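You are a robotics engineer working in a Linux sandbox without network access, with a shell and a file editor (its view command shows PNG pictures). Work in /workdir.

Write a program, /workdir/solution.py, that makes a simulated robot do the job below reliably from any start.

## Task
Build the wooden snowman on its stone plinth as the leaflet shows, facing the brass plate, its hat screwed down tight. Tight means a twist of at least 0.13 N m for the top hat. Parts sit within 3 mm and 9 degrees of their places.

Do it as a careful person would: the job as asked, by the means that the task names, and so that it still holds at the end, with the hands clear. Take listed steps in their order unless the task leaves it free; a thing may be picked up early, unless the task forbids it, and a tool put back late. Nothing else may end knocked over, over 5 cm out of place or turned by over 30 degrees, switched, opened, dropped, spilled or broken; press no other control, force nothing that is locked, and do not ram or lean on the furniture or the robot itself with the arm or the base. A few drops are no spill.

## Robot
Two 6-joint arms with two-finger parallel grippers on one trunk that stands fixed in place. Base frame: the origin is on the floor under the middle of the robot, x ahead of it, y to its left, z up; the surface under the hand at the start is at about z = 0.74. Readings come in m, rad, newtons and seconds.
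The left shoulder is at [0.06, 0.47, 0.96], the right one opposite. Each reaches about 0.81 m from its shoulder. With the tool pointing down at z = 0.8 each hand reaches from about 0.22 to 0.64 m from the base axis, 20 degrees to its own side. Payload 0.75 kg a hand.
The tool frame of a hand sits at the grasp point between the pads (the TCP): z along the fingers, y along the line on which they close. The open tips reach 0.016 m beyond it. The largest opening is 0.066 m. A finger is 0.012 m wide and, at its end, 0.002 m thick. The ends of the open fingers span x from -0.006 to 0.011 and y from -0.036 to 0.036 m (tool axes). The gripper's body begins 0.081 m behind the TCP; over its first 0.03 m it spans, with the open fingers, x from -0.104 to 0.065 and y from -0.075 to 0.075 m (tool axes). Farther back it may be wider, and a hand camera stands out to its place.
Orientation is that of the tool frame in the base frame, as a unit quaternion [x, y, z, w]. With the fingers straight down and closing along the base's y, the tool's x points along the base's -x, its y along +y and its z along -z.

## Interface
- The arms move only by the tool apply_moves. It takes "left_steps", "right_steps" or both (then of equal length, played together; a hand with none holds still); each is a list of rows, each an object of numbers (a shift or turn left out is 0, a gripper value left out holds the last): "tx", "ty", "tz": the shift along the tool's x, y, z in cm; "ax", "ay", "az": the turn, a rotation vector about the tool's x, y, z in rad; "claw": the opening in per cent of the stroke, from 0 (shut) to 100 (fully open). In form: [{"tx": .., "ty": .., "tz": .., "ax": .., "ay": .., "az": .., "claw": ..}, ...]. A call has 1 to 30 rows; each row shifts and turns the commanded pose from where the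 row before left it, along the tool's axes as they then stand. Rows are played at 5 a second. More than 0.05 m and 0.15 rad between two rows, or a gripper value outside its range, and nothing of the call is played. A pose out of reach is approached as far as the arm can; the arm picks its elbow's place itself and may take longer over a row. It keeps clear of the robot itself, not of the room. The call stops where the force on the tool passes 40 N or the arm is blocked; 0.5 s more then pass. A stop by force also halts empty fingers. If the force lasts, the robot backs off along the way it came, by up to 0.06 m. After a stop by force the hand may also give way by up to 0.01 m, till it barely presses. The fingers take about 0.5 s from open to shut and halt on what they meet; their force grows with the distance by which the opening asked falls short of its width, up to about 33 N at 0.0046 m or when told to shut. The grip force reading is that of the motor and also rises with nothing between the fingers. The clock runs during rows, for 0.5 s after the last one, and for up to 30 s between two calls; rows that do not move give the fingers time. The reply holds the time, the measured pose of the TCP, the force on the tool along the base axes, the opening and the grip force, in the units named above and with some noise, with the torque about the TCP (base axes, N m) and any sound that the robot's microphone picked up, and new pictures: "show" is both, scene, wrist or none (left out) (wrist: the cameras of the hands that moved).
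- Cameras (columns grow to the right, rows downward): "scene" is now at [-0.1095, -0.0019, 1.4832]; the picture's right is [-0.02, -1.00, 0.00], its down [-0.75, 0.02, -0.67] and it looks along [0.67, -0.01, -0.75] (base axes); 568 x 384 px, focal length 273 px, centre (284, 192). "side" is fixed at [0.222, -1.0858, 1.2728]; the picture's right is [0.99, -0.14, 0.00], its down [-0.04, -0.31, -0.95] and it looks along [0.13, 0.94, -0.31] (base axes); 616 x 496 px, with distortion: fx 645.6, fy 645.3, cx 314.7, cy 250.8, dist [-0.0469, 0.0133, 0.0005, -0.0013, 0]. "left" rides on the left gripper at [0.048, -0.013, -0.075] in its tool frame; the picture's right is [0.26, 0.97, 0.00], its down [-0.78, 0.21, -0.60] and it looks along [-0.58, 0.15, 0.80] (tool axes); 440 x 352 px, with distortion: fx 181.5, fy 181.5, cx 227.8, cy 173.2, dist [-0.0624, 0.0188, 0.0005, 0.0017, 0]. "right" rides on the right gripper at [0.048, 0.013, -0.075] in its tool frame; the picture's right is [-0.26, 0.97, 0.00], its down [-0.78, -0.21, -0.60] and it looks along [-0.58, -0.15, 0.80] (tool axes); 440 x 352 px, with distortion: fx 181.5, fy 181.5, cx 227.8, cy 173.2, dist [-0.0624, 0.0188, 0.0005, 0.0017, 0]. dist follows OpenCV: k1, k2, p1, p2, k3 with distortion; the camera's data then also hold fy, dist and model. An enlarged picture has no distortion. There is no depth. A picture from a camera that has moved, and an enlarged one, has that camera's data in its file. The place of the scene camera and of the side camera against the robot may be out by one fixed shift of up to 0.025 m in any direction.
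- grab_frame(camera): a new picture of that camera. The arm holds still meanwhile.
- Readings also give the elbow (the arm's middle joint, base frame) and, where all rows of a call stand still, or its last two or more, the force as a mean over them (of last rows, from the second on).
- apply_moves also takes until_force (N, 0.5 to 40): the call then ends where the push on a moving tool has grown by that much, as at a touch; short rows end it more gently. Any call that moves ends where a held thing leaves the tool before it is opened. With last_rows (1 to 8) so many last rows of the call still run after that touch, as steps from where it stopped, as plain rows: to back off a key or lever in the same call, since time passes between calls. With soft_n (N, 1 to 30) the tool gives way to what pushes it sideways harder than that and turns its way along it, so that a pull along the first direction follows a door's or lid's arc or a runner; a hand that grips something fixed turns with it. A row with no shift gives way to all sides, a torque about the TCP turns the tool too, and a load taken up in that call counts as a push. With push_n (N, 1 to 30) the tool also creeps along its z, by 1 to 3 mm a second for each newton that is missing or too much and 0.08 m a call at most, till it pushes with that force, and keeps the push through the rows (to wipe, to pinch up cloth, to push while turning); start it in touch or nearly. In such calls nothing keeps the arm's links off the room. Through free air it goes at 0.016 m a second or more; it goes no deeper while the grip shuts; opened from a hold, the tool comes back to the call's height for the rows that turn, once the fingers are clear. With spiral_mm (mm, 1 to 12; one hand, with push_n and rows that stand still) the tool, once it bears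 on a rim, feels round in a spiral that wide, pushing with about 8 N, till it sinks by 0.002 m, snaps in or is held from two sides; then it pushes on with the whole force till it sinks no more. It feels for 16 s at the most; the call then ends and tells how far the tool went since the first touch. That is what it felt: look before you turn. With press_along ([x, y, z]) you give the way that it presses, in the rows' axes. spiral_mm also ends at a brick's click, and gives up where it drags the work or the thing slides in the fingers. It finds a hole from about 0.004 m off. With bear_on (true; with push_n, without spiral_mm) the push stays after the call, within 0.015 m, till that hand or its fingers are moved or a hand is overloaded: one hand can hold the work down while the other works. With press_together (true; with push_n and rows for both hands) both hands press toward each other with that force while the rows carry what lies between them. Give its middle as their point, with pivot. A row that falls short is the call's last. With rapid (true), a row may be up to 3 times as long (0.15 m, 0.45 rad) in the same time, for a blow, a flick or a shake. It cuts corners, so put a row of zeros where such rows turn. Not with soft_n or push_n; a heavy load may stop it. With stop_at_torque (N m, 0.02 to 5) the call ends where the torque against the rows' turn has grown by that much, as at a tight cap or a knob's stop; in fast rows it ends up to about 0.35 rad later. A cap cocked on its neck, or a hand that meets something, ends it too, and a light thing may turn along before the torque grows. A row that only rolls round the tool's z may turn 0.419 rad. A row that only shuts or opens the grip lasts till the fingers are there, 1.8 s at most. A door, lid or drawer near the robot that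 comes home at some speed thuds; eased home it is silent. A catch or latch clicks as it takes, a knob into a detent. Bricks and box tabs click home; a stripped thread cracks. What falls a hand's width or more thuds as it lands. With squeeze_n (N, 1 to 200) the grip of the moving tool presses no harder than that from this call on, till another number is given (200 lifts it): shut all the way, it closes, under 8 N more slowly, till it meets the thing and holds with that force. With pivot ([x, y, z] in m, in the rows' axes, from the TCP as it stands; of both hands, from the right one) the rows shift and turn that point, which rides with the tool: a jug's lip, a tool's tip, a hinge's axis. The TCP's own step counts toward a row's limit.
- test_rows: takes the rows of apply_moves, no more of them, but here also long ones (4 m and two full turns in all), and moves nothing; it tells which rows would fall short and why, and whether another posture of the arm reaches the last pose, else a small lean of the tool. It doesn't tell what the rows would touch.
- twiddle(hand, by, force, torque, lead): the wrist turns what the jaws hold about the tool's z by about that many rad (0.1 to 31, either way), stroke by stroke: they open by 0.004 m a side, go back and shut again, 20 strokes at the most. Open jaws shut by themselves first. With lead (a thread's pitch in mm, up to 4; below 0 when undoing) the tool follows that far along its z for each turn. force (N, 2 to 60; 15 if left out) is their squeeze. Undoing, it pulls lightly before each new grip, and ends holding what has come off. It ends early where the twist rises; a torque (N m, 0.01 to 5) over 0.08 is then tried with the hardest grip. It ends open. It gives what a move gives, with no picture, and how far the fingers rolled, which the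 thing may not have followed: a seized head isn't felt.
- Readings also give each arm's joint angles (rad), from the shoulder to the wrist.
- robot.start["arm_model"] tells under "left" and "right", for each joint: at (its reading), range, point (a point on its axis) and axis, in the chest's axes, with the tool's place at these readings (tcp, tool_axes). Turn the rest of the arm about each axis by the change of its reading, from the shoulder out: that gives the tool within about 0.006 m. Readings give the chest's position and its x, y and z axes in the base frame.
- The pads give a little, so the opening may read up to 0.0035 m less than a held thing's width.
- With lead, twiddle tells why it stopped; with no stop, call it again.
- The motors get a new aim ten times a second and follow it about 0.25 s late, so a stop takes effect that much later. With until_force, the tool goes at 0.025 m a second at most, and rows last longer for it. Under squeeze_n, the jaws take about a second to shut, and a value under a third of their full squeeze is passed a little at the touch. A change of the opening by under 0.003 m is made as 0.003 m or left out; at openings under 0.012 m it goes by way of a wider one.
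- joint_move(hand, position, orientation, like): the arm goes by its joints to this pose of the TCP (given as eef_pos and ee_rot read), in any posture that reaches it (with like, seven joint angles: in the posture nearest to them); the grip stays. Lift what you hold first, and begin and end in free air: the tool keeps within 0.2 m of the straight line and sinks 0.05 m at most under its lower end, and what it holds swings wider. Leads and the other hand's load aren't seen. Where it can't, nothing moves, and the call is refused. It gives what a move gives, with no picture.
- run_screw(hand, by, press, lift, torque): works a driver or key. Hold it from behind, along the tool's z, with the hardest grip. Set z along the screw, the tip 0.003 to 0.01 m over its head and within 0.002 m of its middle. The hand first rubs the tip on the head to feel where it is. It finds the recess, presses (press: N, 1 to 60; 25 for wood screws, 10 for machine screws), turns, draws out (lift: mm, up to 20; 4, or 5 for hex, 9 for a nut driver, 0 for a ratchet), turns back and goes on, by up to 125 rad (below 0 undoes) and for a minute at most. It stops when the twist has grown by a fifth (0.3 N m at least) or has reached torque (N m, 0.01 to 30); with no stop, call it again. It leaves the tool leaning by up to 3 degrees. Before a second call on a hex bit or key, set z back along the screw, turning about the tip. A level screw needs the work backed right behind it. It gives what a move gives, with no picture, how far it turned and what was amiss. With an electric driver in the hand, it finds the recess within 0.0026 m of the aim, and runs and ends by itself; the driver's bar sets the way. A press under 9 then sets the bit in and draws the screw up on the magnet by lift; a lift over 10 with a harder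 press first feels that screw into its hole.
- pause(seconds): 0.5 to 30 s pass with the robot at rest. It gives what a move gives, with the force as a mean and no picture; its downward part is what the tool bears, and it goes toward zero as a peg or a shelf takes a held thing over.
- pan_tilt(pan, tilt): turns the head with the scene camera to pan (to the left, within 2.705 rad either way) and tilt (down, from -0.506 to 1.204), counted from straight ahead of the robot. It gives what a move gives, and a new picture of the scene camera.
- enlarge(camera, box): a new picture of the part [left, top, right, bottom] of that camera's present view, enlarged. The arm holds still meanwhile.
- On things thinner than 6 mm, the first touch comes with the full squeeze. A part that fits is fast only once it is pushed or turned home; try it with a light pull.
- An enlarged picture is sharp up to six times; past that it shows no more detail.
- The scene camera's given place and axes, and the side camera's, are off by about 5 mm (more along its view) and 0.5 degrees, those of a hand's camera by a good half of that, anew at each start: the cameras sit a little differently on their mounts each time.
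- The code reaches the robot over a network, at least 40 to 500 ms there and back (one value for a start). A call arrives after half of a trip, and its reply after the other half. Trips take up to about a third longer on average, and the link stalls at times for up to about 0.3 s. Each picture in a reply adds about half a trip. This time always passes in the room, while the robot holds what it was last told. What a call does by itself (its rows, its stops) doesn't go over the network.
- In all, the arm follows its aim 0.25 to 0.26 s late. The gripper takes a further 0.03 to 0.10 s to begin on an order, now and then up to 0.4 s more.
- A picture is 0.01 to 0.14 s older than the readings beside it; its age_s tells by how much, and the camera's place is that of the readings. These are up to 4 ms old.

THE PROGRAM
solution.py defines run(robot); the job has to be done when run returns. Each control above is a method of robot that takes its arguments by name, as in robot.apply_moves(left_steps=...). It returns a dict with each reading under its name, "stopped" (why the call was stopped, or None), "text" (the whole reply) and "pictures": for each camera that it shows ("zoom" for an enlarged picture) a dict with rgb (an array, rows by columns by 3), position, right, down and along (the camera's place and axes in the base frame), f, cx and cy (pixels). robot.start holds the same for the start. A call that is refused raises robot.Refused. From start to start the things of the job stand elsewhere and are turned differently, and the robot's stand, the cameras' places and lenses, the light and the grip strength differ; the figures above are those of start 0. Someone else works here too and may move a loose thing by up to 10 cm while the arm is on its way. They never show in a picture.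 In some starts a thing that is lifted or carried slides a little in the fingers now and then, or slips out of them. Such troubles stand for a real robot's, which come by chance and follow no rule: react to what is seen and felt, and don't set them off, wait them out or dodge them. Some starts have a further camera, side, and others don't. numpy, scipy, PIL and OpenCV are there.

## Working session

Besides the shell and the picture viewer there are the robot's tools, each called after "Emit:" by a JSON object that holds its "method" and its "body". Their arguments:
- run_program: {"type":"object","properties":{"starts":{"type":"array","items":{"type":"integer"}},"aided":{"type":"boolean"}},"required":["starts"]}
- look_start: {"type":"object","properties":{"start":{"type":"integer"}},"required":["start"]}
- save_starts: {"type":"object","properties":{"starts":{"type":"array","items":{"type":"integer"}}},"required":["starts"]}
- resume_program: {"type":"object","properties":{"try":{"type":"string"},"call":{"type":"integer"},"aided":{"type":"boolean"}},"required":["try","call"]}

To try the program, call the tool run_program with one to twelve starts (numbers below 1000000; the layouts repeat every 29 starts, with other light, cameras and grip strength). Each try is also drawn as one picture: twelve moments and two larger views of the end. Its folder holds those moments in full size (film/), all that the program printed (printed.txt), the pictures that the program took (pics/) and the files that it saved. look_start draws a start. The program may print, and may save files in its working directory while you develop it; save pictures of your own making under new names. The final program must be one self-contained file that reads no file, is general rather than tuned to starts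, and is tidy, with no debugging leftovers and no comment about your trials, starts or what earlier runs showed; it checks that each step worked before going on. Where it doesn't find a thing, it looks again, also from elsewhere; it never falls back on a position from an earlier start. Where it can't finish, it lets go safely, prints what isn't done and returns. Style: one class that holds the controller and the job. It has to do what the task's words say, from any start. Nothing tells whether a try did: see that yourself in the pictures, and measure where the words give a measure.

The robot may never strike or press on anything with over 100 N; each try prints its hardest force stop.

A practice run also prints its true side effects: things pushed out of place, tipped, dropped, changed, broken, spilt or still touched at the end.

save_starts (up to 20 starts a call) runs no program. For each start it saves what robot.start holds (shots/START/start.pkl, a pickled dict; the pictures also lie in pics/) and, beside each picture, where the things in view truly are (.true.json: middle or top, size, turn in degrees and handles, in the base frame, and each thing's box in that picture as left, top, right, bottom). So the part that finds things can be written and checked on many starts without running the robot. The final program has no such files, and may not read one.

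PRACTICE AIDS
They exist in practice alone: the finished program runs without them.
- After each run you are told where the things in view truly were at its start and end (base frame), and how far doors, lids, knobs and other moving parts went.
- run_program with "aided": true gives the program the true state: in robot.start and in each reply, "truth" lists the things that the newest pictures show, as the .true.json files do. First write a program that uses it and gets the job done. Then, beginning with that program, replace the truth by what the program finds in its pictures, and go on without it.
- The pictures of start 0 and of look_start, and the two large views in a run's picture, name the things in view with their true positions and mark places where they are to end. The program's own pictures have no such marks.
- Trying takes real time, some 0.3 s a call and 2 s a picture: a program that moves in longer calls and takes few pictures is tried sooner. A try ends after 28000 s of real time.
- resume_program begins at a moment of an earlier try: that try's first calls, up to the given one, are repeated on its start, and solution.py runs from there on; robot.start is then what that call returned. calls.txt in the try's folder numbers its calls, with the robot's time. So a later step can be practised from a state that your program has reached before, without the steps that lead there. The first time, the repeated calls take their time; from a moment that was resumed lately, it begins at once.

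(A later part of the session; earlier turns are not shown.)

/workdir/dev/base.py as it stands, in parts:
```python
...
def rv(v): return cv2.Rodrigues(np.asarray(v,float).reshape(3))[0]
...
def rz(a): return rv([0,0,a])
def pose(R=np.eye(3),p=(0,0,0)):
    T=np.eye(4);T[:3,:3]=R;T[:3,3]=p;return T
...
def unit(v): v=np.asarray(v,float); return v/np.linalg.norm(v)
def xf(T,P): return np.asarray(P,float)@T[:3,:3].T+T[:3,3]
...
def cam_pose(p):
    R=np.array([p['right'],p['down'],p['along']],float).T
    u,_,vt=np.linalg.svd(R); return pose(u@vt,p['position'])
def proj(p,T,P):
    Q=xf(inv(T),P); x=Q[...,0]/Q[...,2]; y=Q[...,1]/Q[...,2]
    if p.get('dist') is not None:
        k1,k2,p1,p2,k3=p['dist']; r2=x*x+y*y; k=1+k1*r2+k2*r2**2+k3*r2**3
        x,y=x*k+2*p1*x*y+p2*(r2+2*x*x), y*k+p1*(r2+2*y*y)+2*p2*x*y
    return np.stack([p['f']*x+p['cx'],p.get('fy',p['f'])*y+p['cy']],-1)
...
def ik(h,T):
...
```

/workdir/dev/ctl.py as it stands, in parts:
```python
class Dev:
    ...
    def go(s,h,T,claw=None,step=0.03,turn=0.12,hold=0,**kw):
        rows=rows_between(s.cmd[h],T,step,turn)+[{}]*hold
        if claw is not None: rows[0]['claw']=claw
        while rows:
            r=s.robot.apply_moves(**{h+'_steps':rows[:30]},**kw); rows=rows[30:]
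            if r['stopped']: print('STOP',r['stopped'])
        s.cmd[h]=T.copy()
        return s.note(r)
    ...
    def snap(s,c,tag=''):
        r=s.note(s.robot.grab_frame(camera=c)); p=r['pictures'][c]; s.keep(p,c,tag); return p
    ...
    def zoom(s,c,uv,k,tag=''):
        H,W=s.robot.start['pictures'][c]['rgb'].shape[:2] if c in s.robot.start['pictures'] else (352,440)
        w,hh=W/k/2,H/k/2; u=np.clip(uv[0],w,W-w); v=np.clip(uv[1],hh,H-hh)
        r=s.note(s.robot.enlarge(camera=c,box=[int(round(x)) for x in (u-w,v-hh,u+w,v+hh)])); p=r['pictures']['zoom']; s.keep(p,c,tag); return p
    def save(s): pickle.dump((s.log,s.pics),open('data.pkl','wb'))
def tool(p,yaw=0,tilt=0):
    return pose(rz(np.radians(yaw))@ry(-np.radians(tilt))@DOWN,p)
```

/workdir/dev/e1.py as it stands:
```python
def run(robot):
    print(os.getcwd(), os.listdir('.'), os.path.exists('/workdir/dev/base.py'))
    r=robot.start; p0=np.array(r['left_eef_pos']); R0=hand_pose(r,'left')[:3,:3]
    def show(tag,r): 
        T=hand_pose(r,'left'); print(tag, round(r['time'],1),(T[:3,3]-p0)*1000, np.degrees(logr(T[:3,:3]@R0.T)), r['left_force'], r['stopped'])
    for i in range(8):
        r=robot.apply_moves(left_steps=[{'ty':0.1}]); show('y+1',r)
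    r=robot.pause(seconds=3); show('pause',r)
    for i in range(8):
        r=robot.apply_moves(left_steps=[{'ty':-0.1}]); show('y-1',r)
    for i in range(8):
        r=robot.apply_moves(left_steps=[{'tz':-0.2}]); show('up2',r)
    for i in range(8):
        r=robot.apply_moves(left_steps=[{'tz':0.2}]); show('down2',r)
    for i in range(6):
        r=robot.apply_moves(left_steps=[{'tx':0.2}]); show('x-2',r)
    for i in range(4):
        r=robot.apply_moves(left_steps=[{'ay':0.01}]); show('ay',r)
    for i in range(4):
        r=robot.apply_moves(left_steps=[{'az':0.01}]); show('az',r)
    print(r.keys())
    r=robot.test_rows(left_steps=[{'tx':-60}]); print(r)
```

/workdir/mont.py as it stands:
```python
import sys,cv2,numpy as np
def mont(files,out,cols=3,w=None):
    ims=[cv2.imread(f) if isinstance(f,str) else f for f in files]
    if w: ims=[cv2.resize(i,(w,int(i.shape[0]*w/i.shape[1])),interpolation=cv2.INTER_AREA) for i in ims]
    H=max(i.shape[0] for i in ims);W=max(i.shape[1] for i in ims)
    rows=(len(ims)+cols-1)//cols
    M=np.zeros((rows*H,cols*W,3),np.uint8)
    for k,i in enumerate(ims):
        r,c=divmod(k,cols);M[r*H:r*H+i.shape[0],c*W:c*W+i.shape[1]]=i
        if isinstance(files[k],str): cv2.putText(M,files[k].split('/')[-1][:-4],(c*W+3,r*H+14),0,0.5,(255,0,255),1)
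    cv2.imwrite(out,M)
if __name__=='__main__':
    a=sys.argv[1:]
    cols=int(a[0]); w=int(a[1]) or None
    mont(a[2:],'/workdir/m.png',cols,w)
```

View /workdir/m2.png

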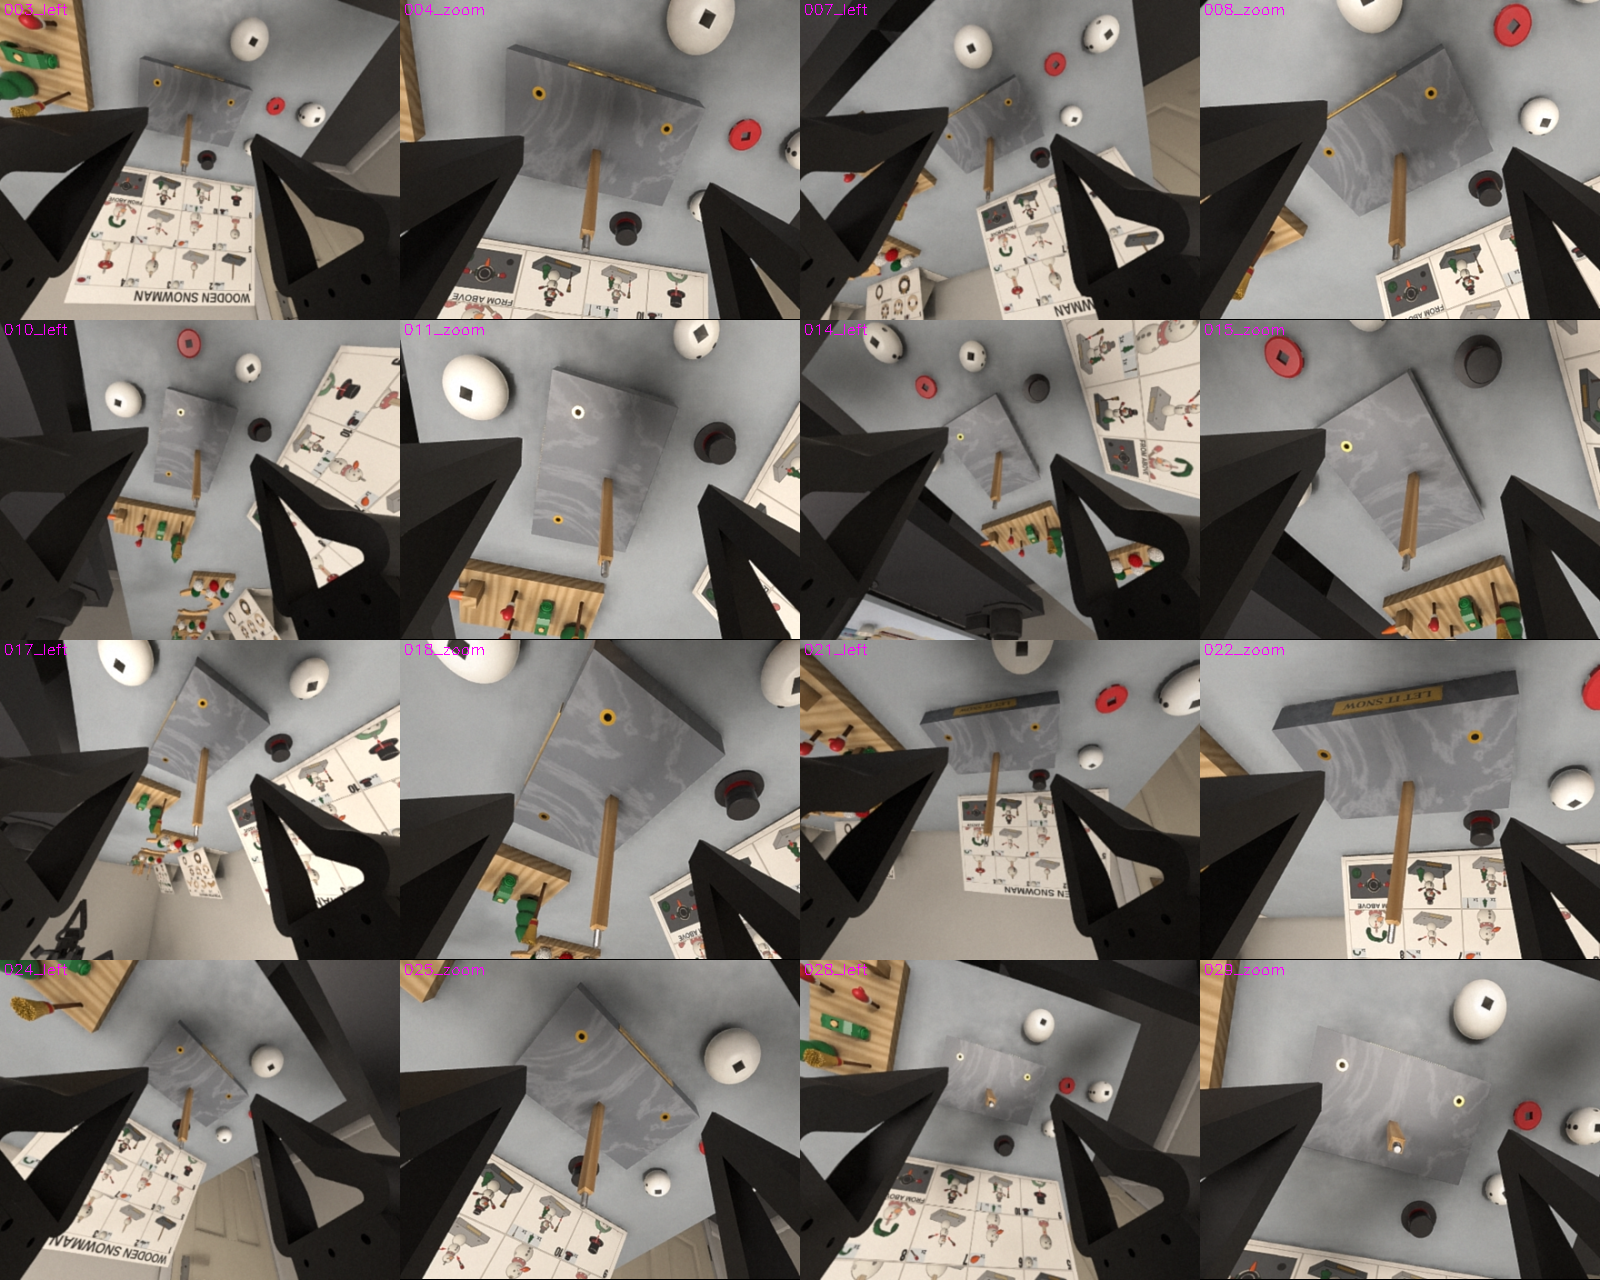

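View /workdir/m.png

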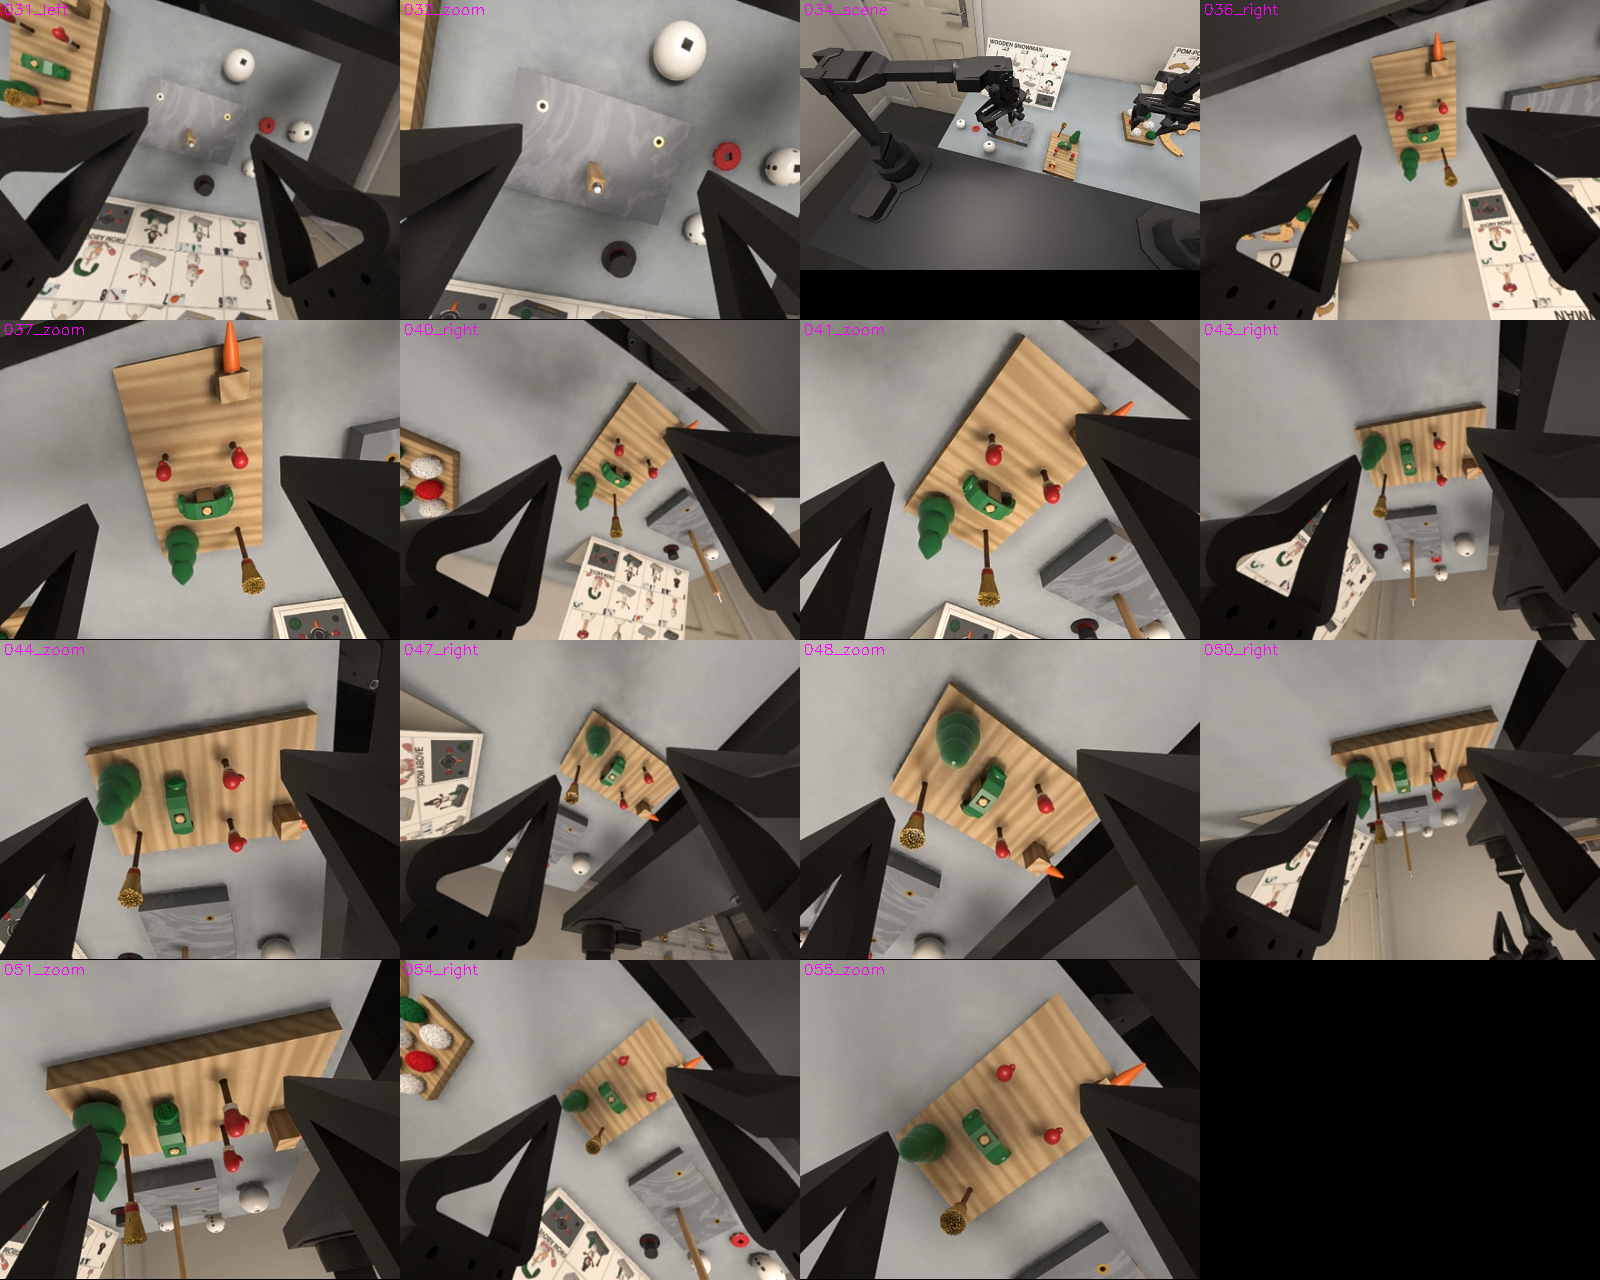

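```bash
cd /workdir; cat > dev/e3.py <<'E'
def run(robot):
    d=Dev(robot); tr=d.truth
    d.go('right',tool([0.25,-0.35,1.15])); d.go('left',tool([0.25,0.35,1.15]),hold=5)
    ps=d.snap('side'); pc=d.snap('scene')
    for t in robot.start['truth']:
        if t['name'] in('leaflet',): continue
        c=np.array(t['centre'])
        if t['name']=='stone plinth':
            d.zoom('side',proj(ps,cam_pose(ps),c+[0,0,-0.0]),3.3,t['name']); d.zoom('side',proj(ps,cam_pose(ps),c+[0,0,0.07]),8,'posttop')
            d.zoom('scene',proj(pc,cam_pose(pc),c+[0,0,-0.03]),4,t['name'])
        elif t['name']=='trimmings block':
            d.zoom('side',proj(ps,cam_pose(ps),c),3.3,t['name'])
        else: d.zoom('side',proj(ps,cam_pose(ps),c),6 if t['name'] in('toy broom','tall fir tree') else 9,t['name'])
    d.save()
E
cat dev/base.py dev/ctl.py dev/e3.py > solution.py
cat > dev/rect.py <<'E'
import sys; sys.path.insert(0,'/workdir/dev'); sys.path.insert(0,'/workdir')
from base import *
from mont import mont
def rect(p,T,o,u,v,ur,vr,sc,grid=5):
    us=np.arange(ur[0],ur[1],1/sc); vs=np.arange(vr[1],vr[0],-1/sc)
    U,V=np.meshgrid(us,vs); P=np.array(o)+U[...,None]*1e-3*np.array(u)+V[...,None]*1e-3*np.array(v)
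    uv=(proj(p,T,P)-0.5).astype(np.float32)
    im=cv2.remap(np.ascontiguousarray(p['rgb'][...,::-1]),uv[...,0],uv[...,1],cv2.INTER_CUBIC)
    ov=im.copy()
    for a in range(int(np.ceil(ur[0]/grid))*grid,int(ur[1])+1,grid):
        x=int(round((a-ur[0])*sc)); cv2.line(ov,(x,0),(x,im.shape[0]),(255,255,0),1)
        if a%(2*grid)==0: cv2.putText(im,str(a),(x+1,10),0,0.35,(255,0,255),1); cv2.putText(ov,str(a),(x+1,10),0,0.35,(255,0,255),1)
    for a in range(int(np.ceil(vr[0]/grid))*grid,int(vr[1])+1,grid):
        y=int(round((vr[1]-a)*sc)); cv2.line(ov,(0,y),(im.shape[1],y),(255,255,0),1)
        if a%(2*grid)==0: cv2.putText(im,str(a),(1,y-1),0,0.35,(255,0,255),1); cv2.putText(ov,str(a),(1,y-1),0,0.35,(255,0,255),1)
    return cv2.addWeighted(im,0.7,ov,0.3,0)
E
```

```text
(no output)
```

Emit:
{"method": "run_program", "body": {"starts": [0], "aided": true}}

```text
start 0: the program ran to its end; ended at 12 s after 19 calls; force stops 0; side effects: none; picture: runs/007_start0/film.png
truly, at the start (base frame, m): stone plinth middle [0.437, 0.054, 0.834], turned 61.0 degrees; large snowball middle [0.28, 0.221, 0.766], turned -107.0 degrees; buttoned snowball middle [0.358, 0.317, 0.762], turned 147.0 degrees; snowman head middle [0.444, 0.25, 0.758], turned -66.0 degrees; scarf ring middle [0.493, 0.322, 0.744], turned 54.0 degrees; earmuff band middle [0.446, -0.178, 0.783], turned -96.0 degrees; carrot nose middle [0.321, -0.129, 0.788], turned -96.0 degrees; mitten arm middle [0.4, -0.137, 0.784], turned -96.0 degrees; mitten arm middle [0.392, -0.207, 0.784], turned -96.0 degrees; toy broom middle [0.502, -0.149, 0.806], turned -96.0 degrees; tall fir tree middle [0.496, -0.218, 0.798], turned -96.0 degrees; top hat middle [0.523, 0.221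, 0.756], turned -116.0 degrees; trimmings block middle [0.421, -0.175, 0.771], turned -96.0 degrees
truly, at the end (base frame, m): stone plinth middle [0.437, 0.054, 0.834], turned 61.0 degrees; large snowball middle [0.28, 0.221, 0.766], turned -107.0 degrees; buttoned snowball middle [0.358, 0.317, 0.762], turned 147.0 degrees; snowman head middle [0.444, 0.25, 0.758], turned -66.0 degrees; scarf ring middle [0.493, 0.322, 0.744], turned 54.0 degrees; earmuff band middle [0.446, -0.178, 0.783], turned -96.0 degrees; carrot nose middle [0.321, -0.129, 0.788], turned -96.0 degrees; mitten arm middle [0.4, -0.137, 0.784], turned -96.0 degrees; mitten arm middle [0.392, -0.207, 0.784], turned -96.0 degrees; toy broom middle [0.502, -0.149, 0.806], turned -96.0 degrees; tall fir tree middle [0.496, -0.218, 0.798], turned -96.0 degrees; top hat middle [0.523, 0.221, 0.756], turned -116.0 degrees
```

```bash
cd /workdir; R=$(ls -d runs/* | tail -1); echo $R; python3 mont.py 4 440 $(ls $R/pics/*zoom.png)
```

```text
runs/007_start0
```

View /workdir/m.png

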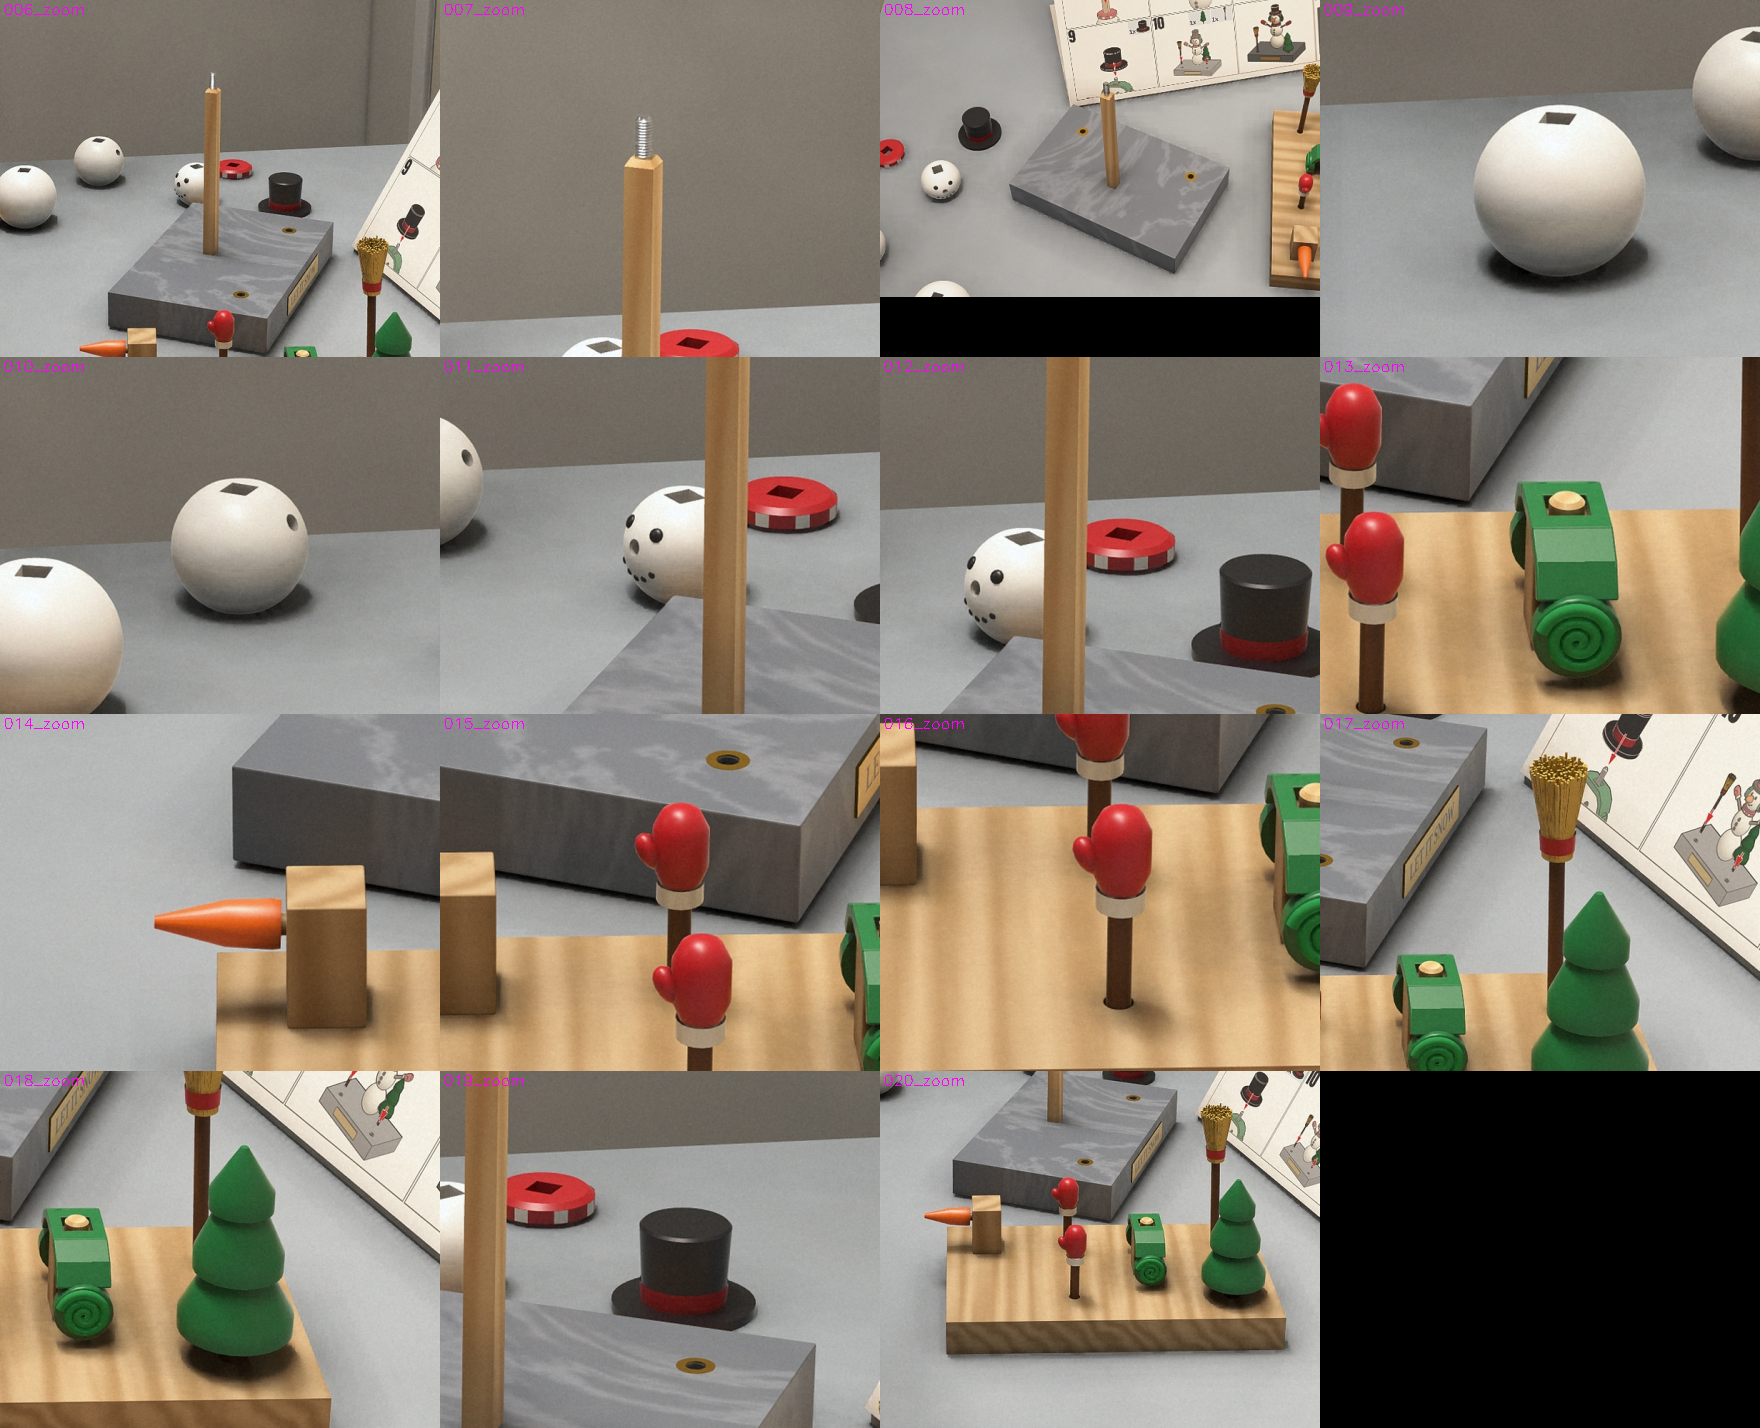

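```bash
cd /workdir; cat > t3.py <<'E'
import sys; sys.path.insert(0,'dev')
from rect import *
from scipy.optimize import least_squares
log,pics=pickle.load(open('runs/007_start0/data.pkl','rb'))
pz=pics[2]; pb=pics[-1]; ps=pics[4]
k=616/440; k2=568/440
PL=pose(rz(np.radians(61)),[0.437,0.054,0.74]); BL=pose(rz(np.radians(-96)),[0.421,-0.175,0.74])
def model(x):
    H,hb,py,rx_,ry_,pt=x[12:18]
    T=cam_pose(pz)@pose(rv(x[:3]),x[3:6]); T2=cam_pose(ps)@pose(rv(x[6:9]),x[9:12])
    P=[(-.1,.065,H),(-.1,-.065,H),(.1,-.065,H),(.1,.065,H),(-.1,.065,0),(-.1,-.065,0),(0,py,H),(0,py,pt),(0,py,.189),(-rx_,ry_,H),(rx_,ry_,H)]
    u=np.array([(108,292),(268,319),(333,222),(197,204),(108,328),(267,351),(211,251),(213,88),(213,73),(241,295),(289,230)])*k
    r=[(proj(pz,T,xf(PL,P))-u).ravel()]
    B=[(.065,-.11,hb),(.065,.11,hb),(.065,-.11,0),(.065,.11,0),(-.065,-.11,hb)]
    u=(np.array([(946,1319),(1286,1318),(946,1353),(1284,1351),(947,1224)])-[880,1071])*k
    r.append((proj(pb,T,xf(BL,B))-u).ravel())
    P=[(-.1,.065,H),(-.1,-.065,H),(.1,.065,H),(0,py,H),(0,py,.189),(-rx_,ry_,H),(rx_,ry_,H),(-.1,.065,0)]
    u=(np.array([(1175,259),(1228,169),(1010,183),(1113,184),(1106,85),(1191,176),(1083,131),(1174,271)])-[880,0])*k2
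    r.append((proj(ps,T2,xf(PL,P))-u).ravel())
    r.append(x[3:6]/0.03); r.append(x[9:12]/0.03)
    return np.concatenate(r)
o=least_squares(model,np.r_[np.zeros(12),.026,.022,.02,.07,-.03,.175]); x=o.x; print(x, np.round(o.fun,1))
T=cam_pose(pz)@pose(rv(x[:3]),x[3:6]); pickle.dump(T,open('side0.pkl','wb'))
by={p['tag']:p for p in pics}
def side(tag,c,ur,vr,sc=8):
    d=np.array(c)-T[:3,3]; d[2]=0; d=unit(d); u=np.cross(d,[0,0,1])
    return rect(by[tag],T,c,u,[0,0,1],ur,vr,sc)
ims=[side('posttop',xf(PL,[0,x[14],0]),(-15,15),(150,195),12),
 side('mitten arm',[0.392,-0.207,0.74],(-20,20),(15,85),9),
 side('toy broom',[0.502,-0.149,0.74],(-20,20),(60,135),9),
 side('tall fir tree',[0.496,-0.218,0.74],(-28,28),(15,115),7),
 rect(by['carrot nose'],T,[0.321,-0.129,0.74],BL[:3,1],[0,0,1],(-25,40),(15,70),8),
 side('top hat',[0.523,0.221,0.74],(-30,30),(-5,45),8),
 side('scarf ring',[0.493,0.322,0.74],(-30,30),(-8,22),8),
 side('earmuff band',[0.446,-0.178,0.74],(-25,25),(10,72),8),
]
mont(ims,'m.png',4)
E
python3 t3.py
```

```text
[-0.0103 -0.0086 -0.007   0.0023 -0.0169  0.0045 -0.0038  0.0037 -0.0019 -0.0216 -0.0121 -0.0275  0.0307  0.0246  0.0152  0.0683 -0.0335  0.1744] [-0.  -1.  -2.3  0.3  3.7  1.3 -2.2 -3.2  0.3 -2.1 -2.4  6.4 -0.8  2.1  0.3  0.   0.7 -3.5 -1.3  0.5  2.   1.3  1.   1.7 -0.5 -2.2  1.4  0.4 -1.1 -2.4  1.3
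  0.5 -0.9 -1.8  0.8 -2.5  0.5 -0.6  0.5  0.9  0.4  0.1 -1.3  0.6  0.   0.4 -0.1  2.9  0.1 -0.6  0.2 -0.7 -0.4 -0.9]
```

View /workdir/m.png

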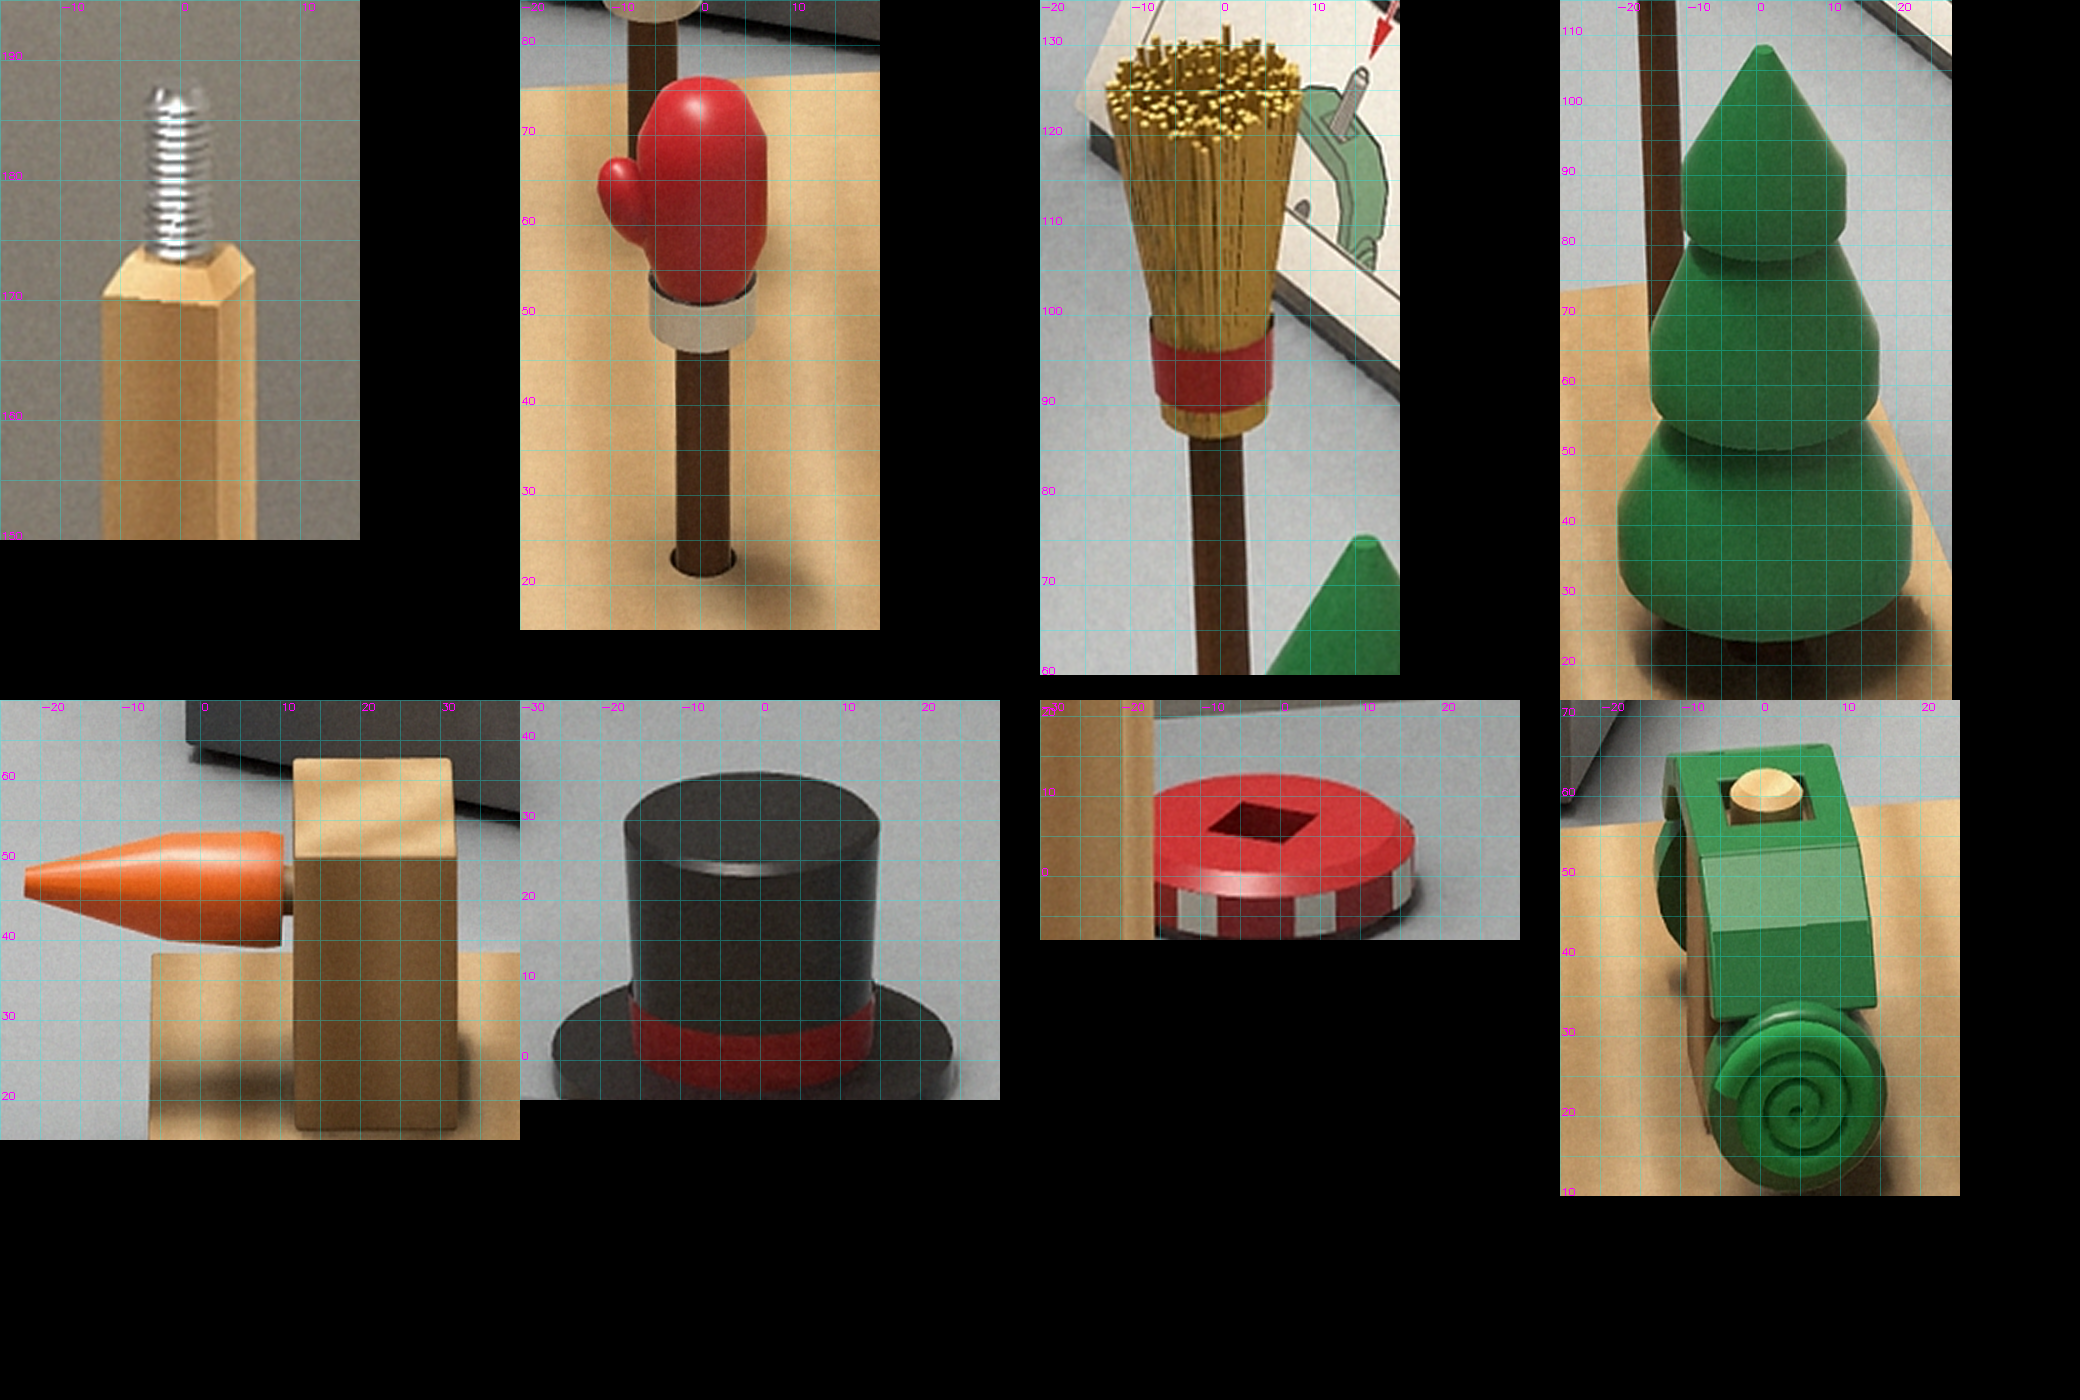

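```bash
cd /workdir; cat > dev/e4.py <<'E'
def run(robot):
    d=Dev(robot); tr=d.truth
    d.go('left',tool([0.25,0.35,1.15]),hold=2)
    ps=d.snap('side'); Ts=cam_pose(ps)
    c=np.array([0.33,-0.2,1.0]); v=unit(c-[0,0,-0.05]-Ts[:3,3])
    for name,R in (('alongy',None),('alongx',None)):
        if name=='alongy': y=v; x=unit(np.cross(y,[0,0,-1])); z=np.cross(x,y)
        else: x=-v; y=unit(np.cross([0,0,-1],x)); z=np.cross(x,y)
        T=pose(np.array([x,y,z]).T,c); print(ik('right',T))
        for claw in (100,30,0):
            d.go('right',T,claw=claw,hold=8); print(d.r['right_grip_width'],d.r['right_gripper_force'])
            if claw!=30:
                d.zoom('side',proj(ps,Ts,xf(T,[0,0,-0.1])),2,name+str(claw)); d.zoom('side',proj(ps,Ts,xf(T,[0,0,-0.035])),5,name+str(claw)+'z')
            if name=='alongy':
                p=d.snap('right','own%d'%claw); d.zoom('right',proj(p,d.mount['right'],[0,0,0.01]),2.5 if claw==100 else 5,'ownz%d'%claw)
    d.go('right',tool([0.3,-0.2,1.05]),claw=100)
    for n,yaws in (('buttoned snowball',(-30,-120)),('snowman head',(-10,-80))):
        c=np.array(tr[n]['centre'])
        for yaw in yaws:
            T=tool(c+[0,0,0.07]-0.04*rz(np.radians(yaw))[:,0],yaw,15); d.go('left',pose(T[:3,:3],T[:3,3]+[0,0,0.06])); d.go('left',T,hold=5); p=d.snap('left',n); d.zoom('left',proj(p,cam_pose(p),c),3.5,n+'z')
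            d.go('left',pose(T[:3,:3],T[:3,3]+[0,0,0.06]))
    c=np.array(tr['earmuff band']['centre'])
    T=tool(c+[-0.04,0,0.08],-6,10); d.go('right',T,hold=5); p=d.snap('right','ear'); d.zoom('right',proj(p,cam_pose(p),c),3.5,'earz')
    d.save()
E
cat dev/base.py dev/ctl.py dev/e4.py > solution.py
```

```text
(no output)
```

Emit:
{"method": "run_program", "body": {"starts": [0], "aided": true}}

```text
start 0: the program ran to its end; ended at 65 s after 46 calls; force stops 0; side effects: none; picture: runs/008_start0/film.png
truly, at the start (base frame, m): stone plinth middle [0.437, 0.054, 0.834], turned 61.0 degrees; large snowball middle [0.28, 0.221, 0.766], turned -107.0 degrees; buttoned snowball middle [0.358, 0.317, 0.762], turned 147.0 degrees; snowman head middle [0.444, 0.25, 0.758], turned -66.0 degrees; scarf ring middle [0.493, 0.322, 0.744], turned 54.0 degrees; earmuff band middle [0.446, -0.178, 0.783], turned -96.0 degrees; carrot nose middle [0.321, -0.129, 0.788], turned -96.0 degrees; mitten arm middle [0.4, -0.137, 0.784], turned -96.0 degrees; mitten arm middle [0.392, -0.207, 0.784], turned -96.0 degrees; toy broom middle [0.502, -0.149, 0.806], turned -96.0 degrees; tall fir tree middle [0.496, -0.218, 0.798], turned -96.0 degrees; top hat middle [0.523, 0.221, 0.756], turned -116.0 degrees; trimmings block middle [0.421, -0.175, 0.771], turned -96.0 degrees
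truly, at the end (base frame, m): stone plinth middle [0.437, 0.054, 0.834], turned 61.0 degrees; large snowball middle [0.28, 0.221, 0.766], turned -107.0 degrees; buttoned snowball middle [0.358, 0.317, 0.762], turned 147.0 degrees; snowman head middle [0.444, 0.25, 0.758], turned -66.0 degrees; scarf ring middle [0.493, 0.322, 0.744], turned 54.0 degrees; earmuff band middle [0.446, -0.178, 0.783], turned -96.0 degrees; carrot nose middle [0.321, -0.129, 0.788], turned -96.0 degrees; mitten arm middle [0.4, -0.137, 0.784], turned -96.0 degrees; mitten arm middle [0.392, -0.207, 0.784], turned -96.0 degrees; toy broom middle [0.502, -0.149, 0.806], turned -96.0 degrees; tall fir tree middle [0.496, -0.218, 0.798], turned -96.0 degrees; top hat middle [0.523, 0.221, 0.756], turned -116.0 degrees; trimmings block middle [0.421, -0.175, 0.771], turned -96.0 degrees; leaflet middle [0.699, -0.068, 0.873], turned -78.0 degrees; big white pom-pom middle [0.53, -0.507, 0.778], turned -90.0 degrees; big red pom-pom middle [0.595, -0.507, 0.778], turned -90.0 degrees
[array([ 0.8563,  0.2232,  1.5001, -0.136 ,  1.6219,  0.9846]), array([ 0.8563,  0.2232,  1.5001,  3.0056, -1.6219, -2.157 ])]
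0.0659 0.1
0.0197 0.1
0.0 25.8
[array([ 0.8563,  0.2232,  1.5001, -0.136 ,  1.6219, -0.5862]), array([ 0.8563,  0.2232,  1.5001,  3.0056, -1.6219,  2.5554])]
0.0657 0.2
0.0197 0.1
0.0 26.0
```

```bash
cd /workdir; R=$(ls -d runs/* | tail -1); echo $R; cat > t4.py <<E
import sys; sys.path.insert(0,'dev')
from rect import *
log,pics=pickle.load(open('$R/data.pkl','rb'))
mont([p['rgb'][...,::-1].copy() for p in pics[1:]],'m.png',5,380)
print([p['tag'] for p in pics[1:]])
E
python3 t4.py
```

```text
runs/008_start0
['alongy100', 'alongy100z', 'own100', 'ownz100', 'own30', 'ownz30', 'alongy0', 'alongy0z', 'own0', 'ownz0', 'alongx100', 'alongx100z', 'alongx0', 'alongx0z', 'buttoned snowball', 'buttoned snowballz', 'buttoned snowball', 'buttoned snowballz', 'snowman head', 'snowman headz', 'snowman head', 'snowman headz', 'ear', 'earz']
```

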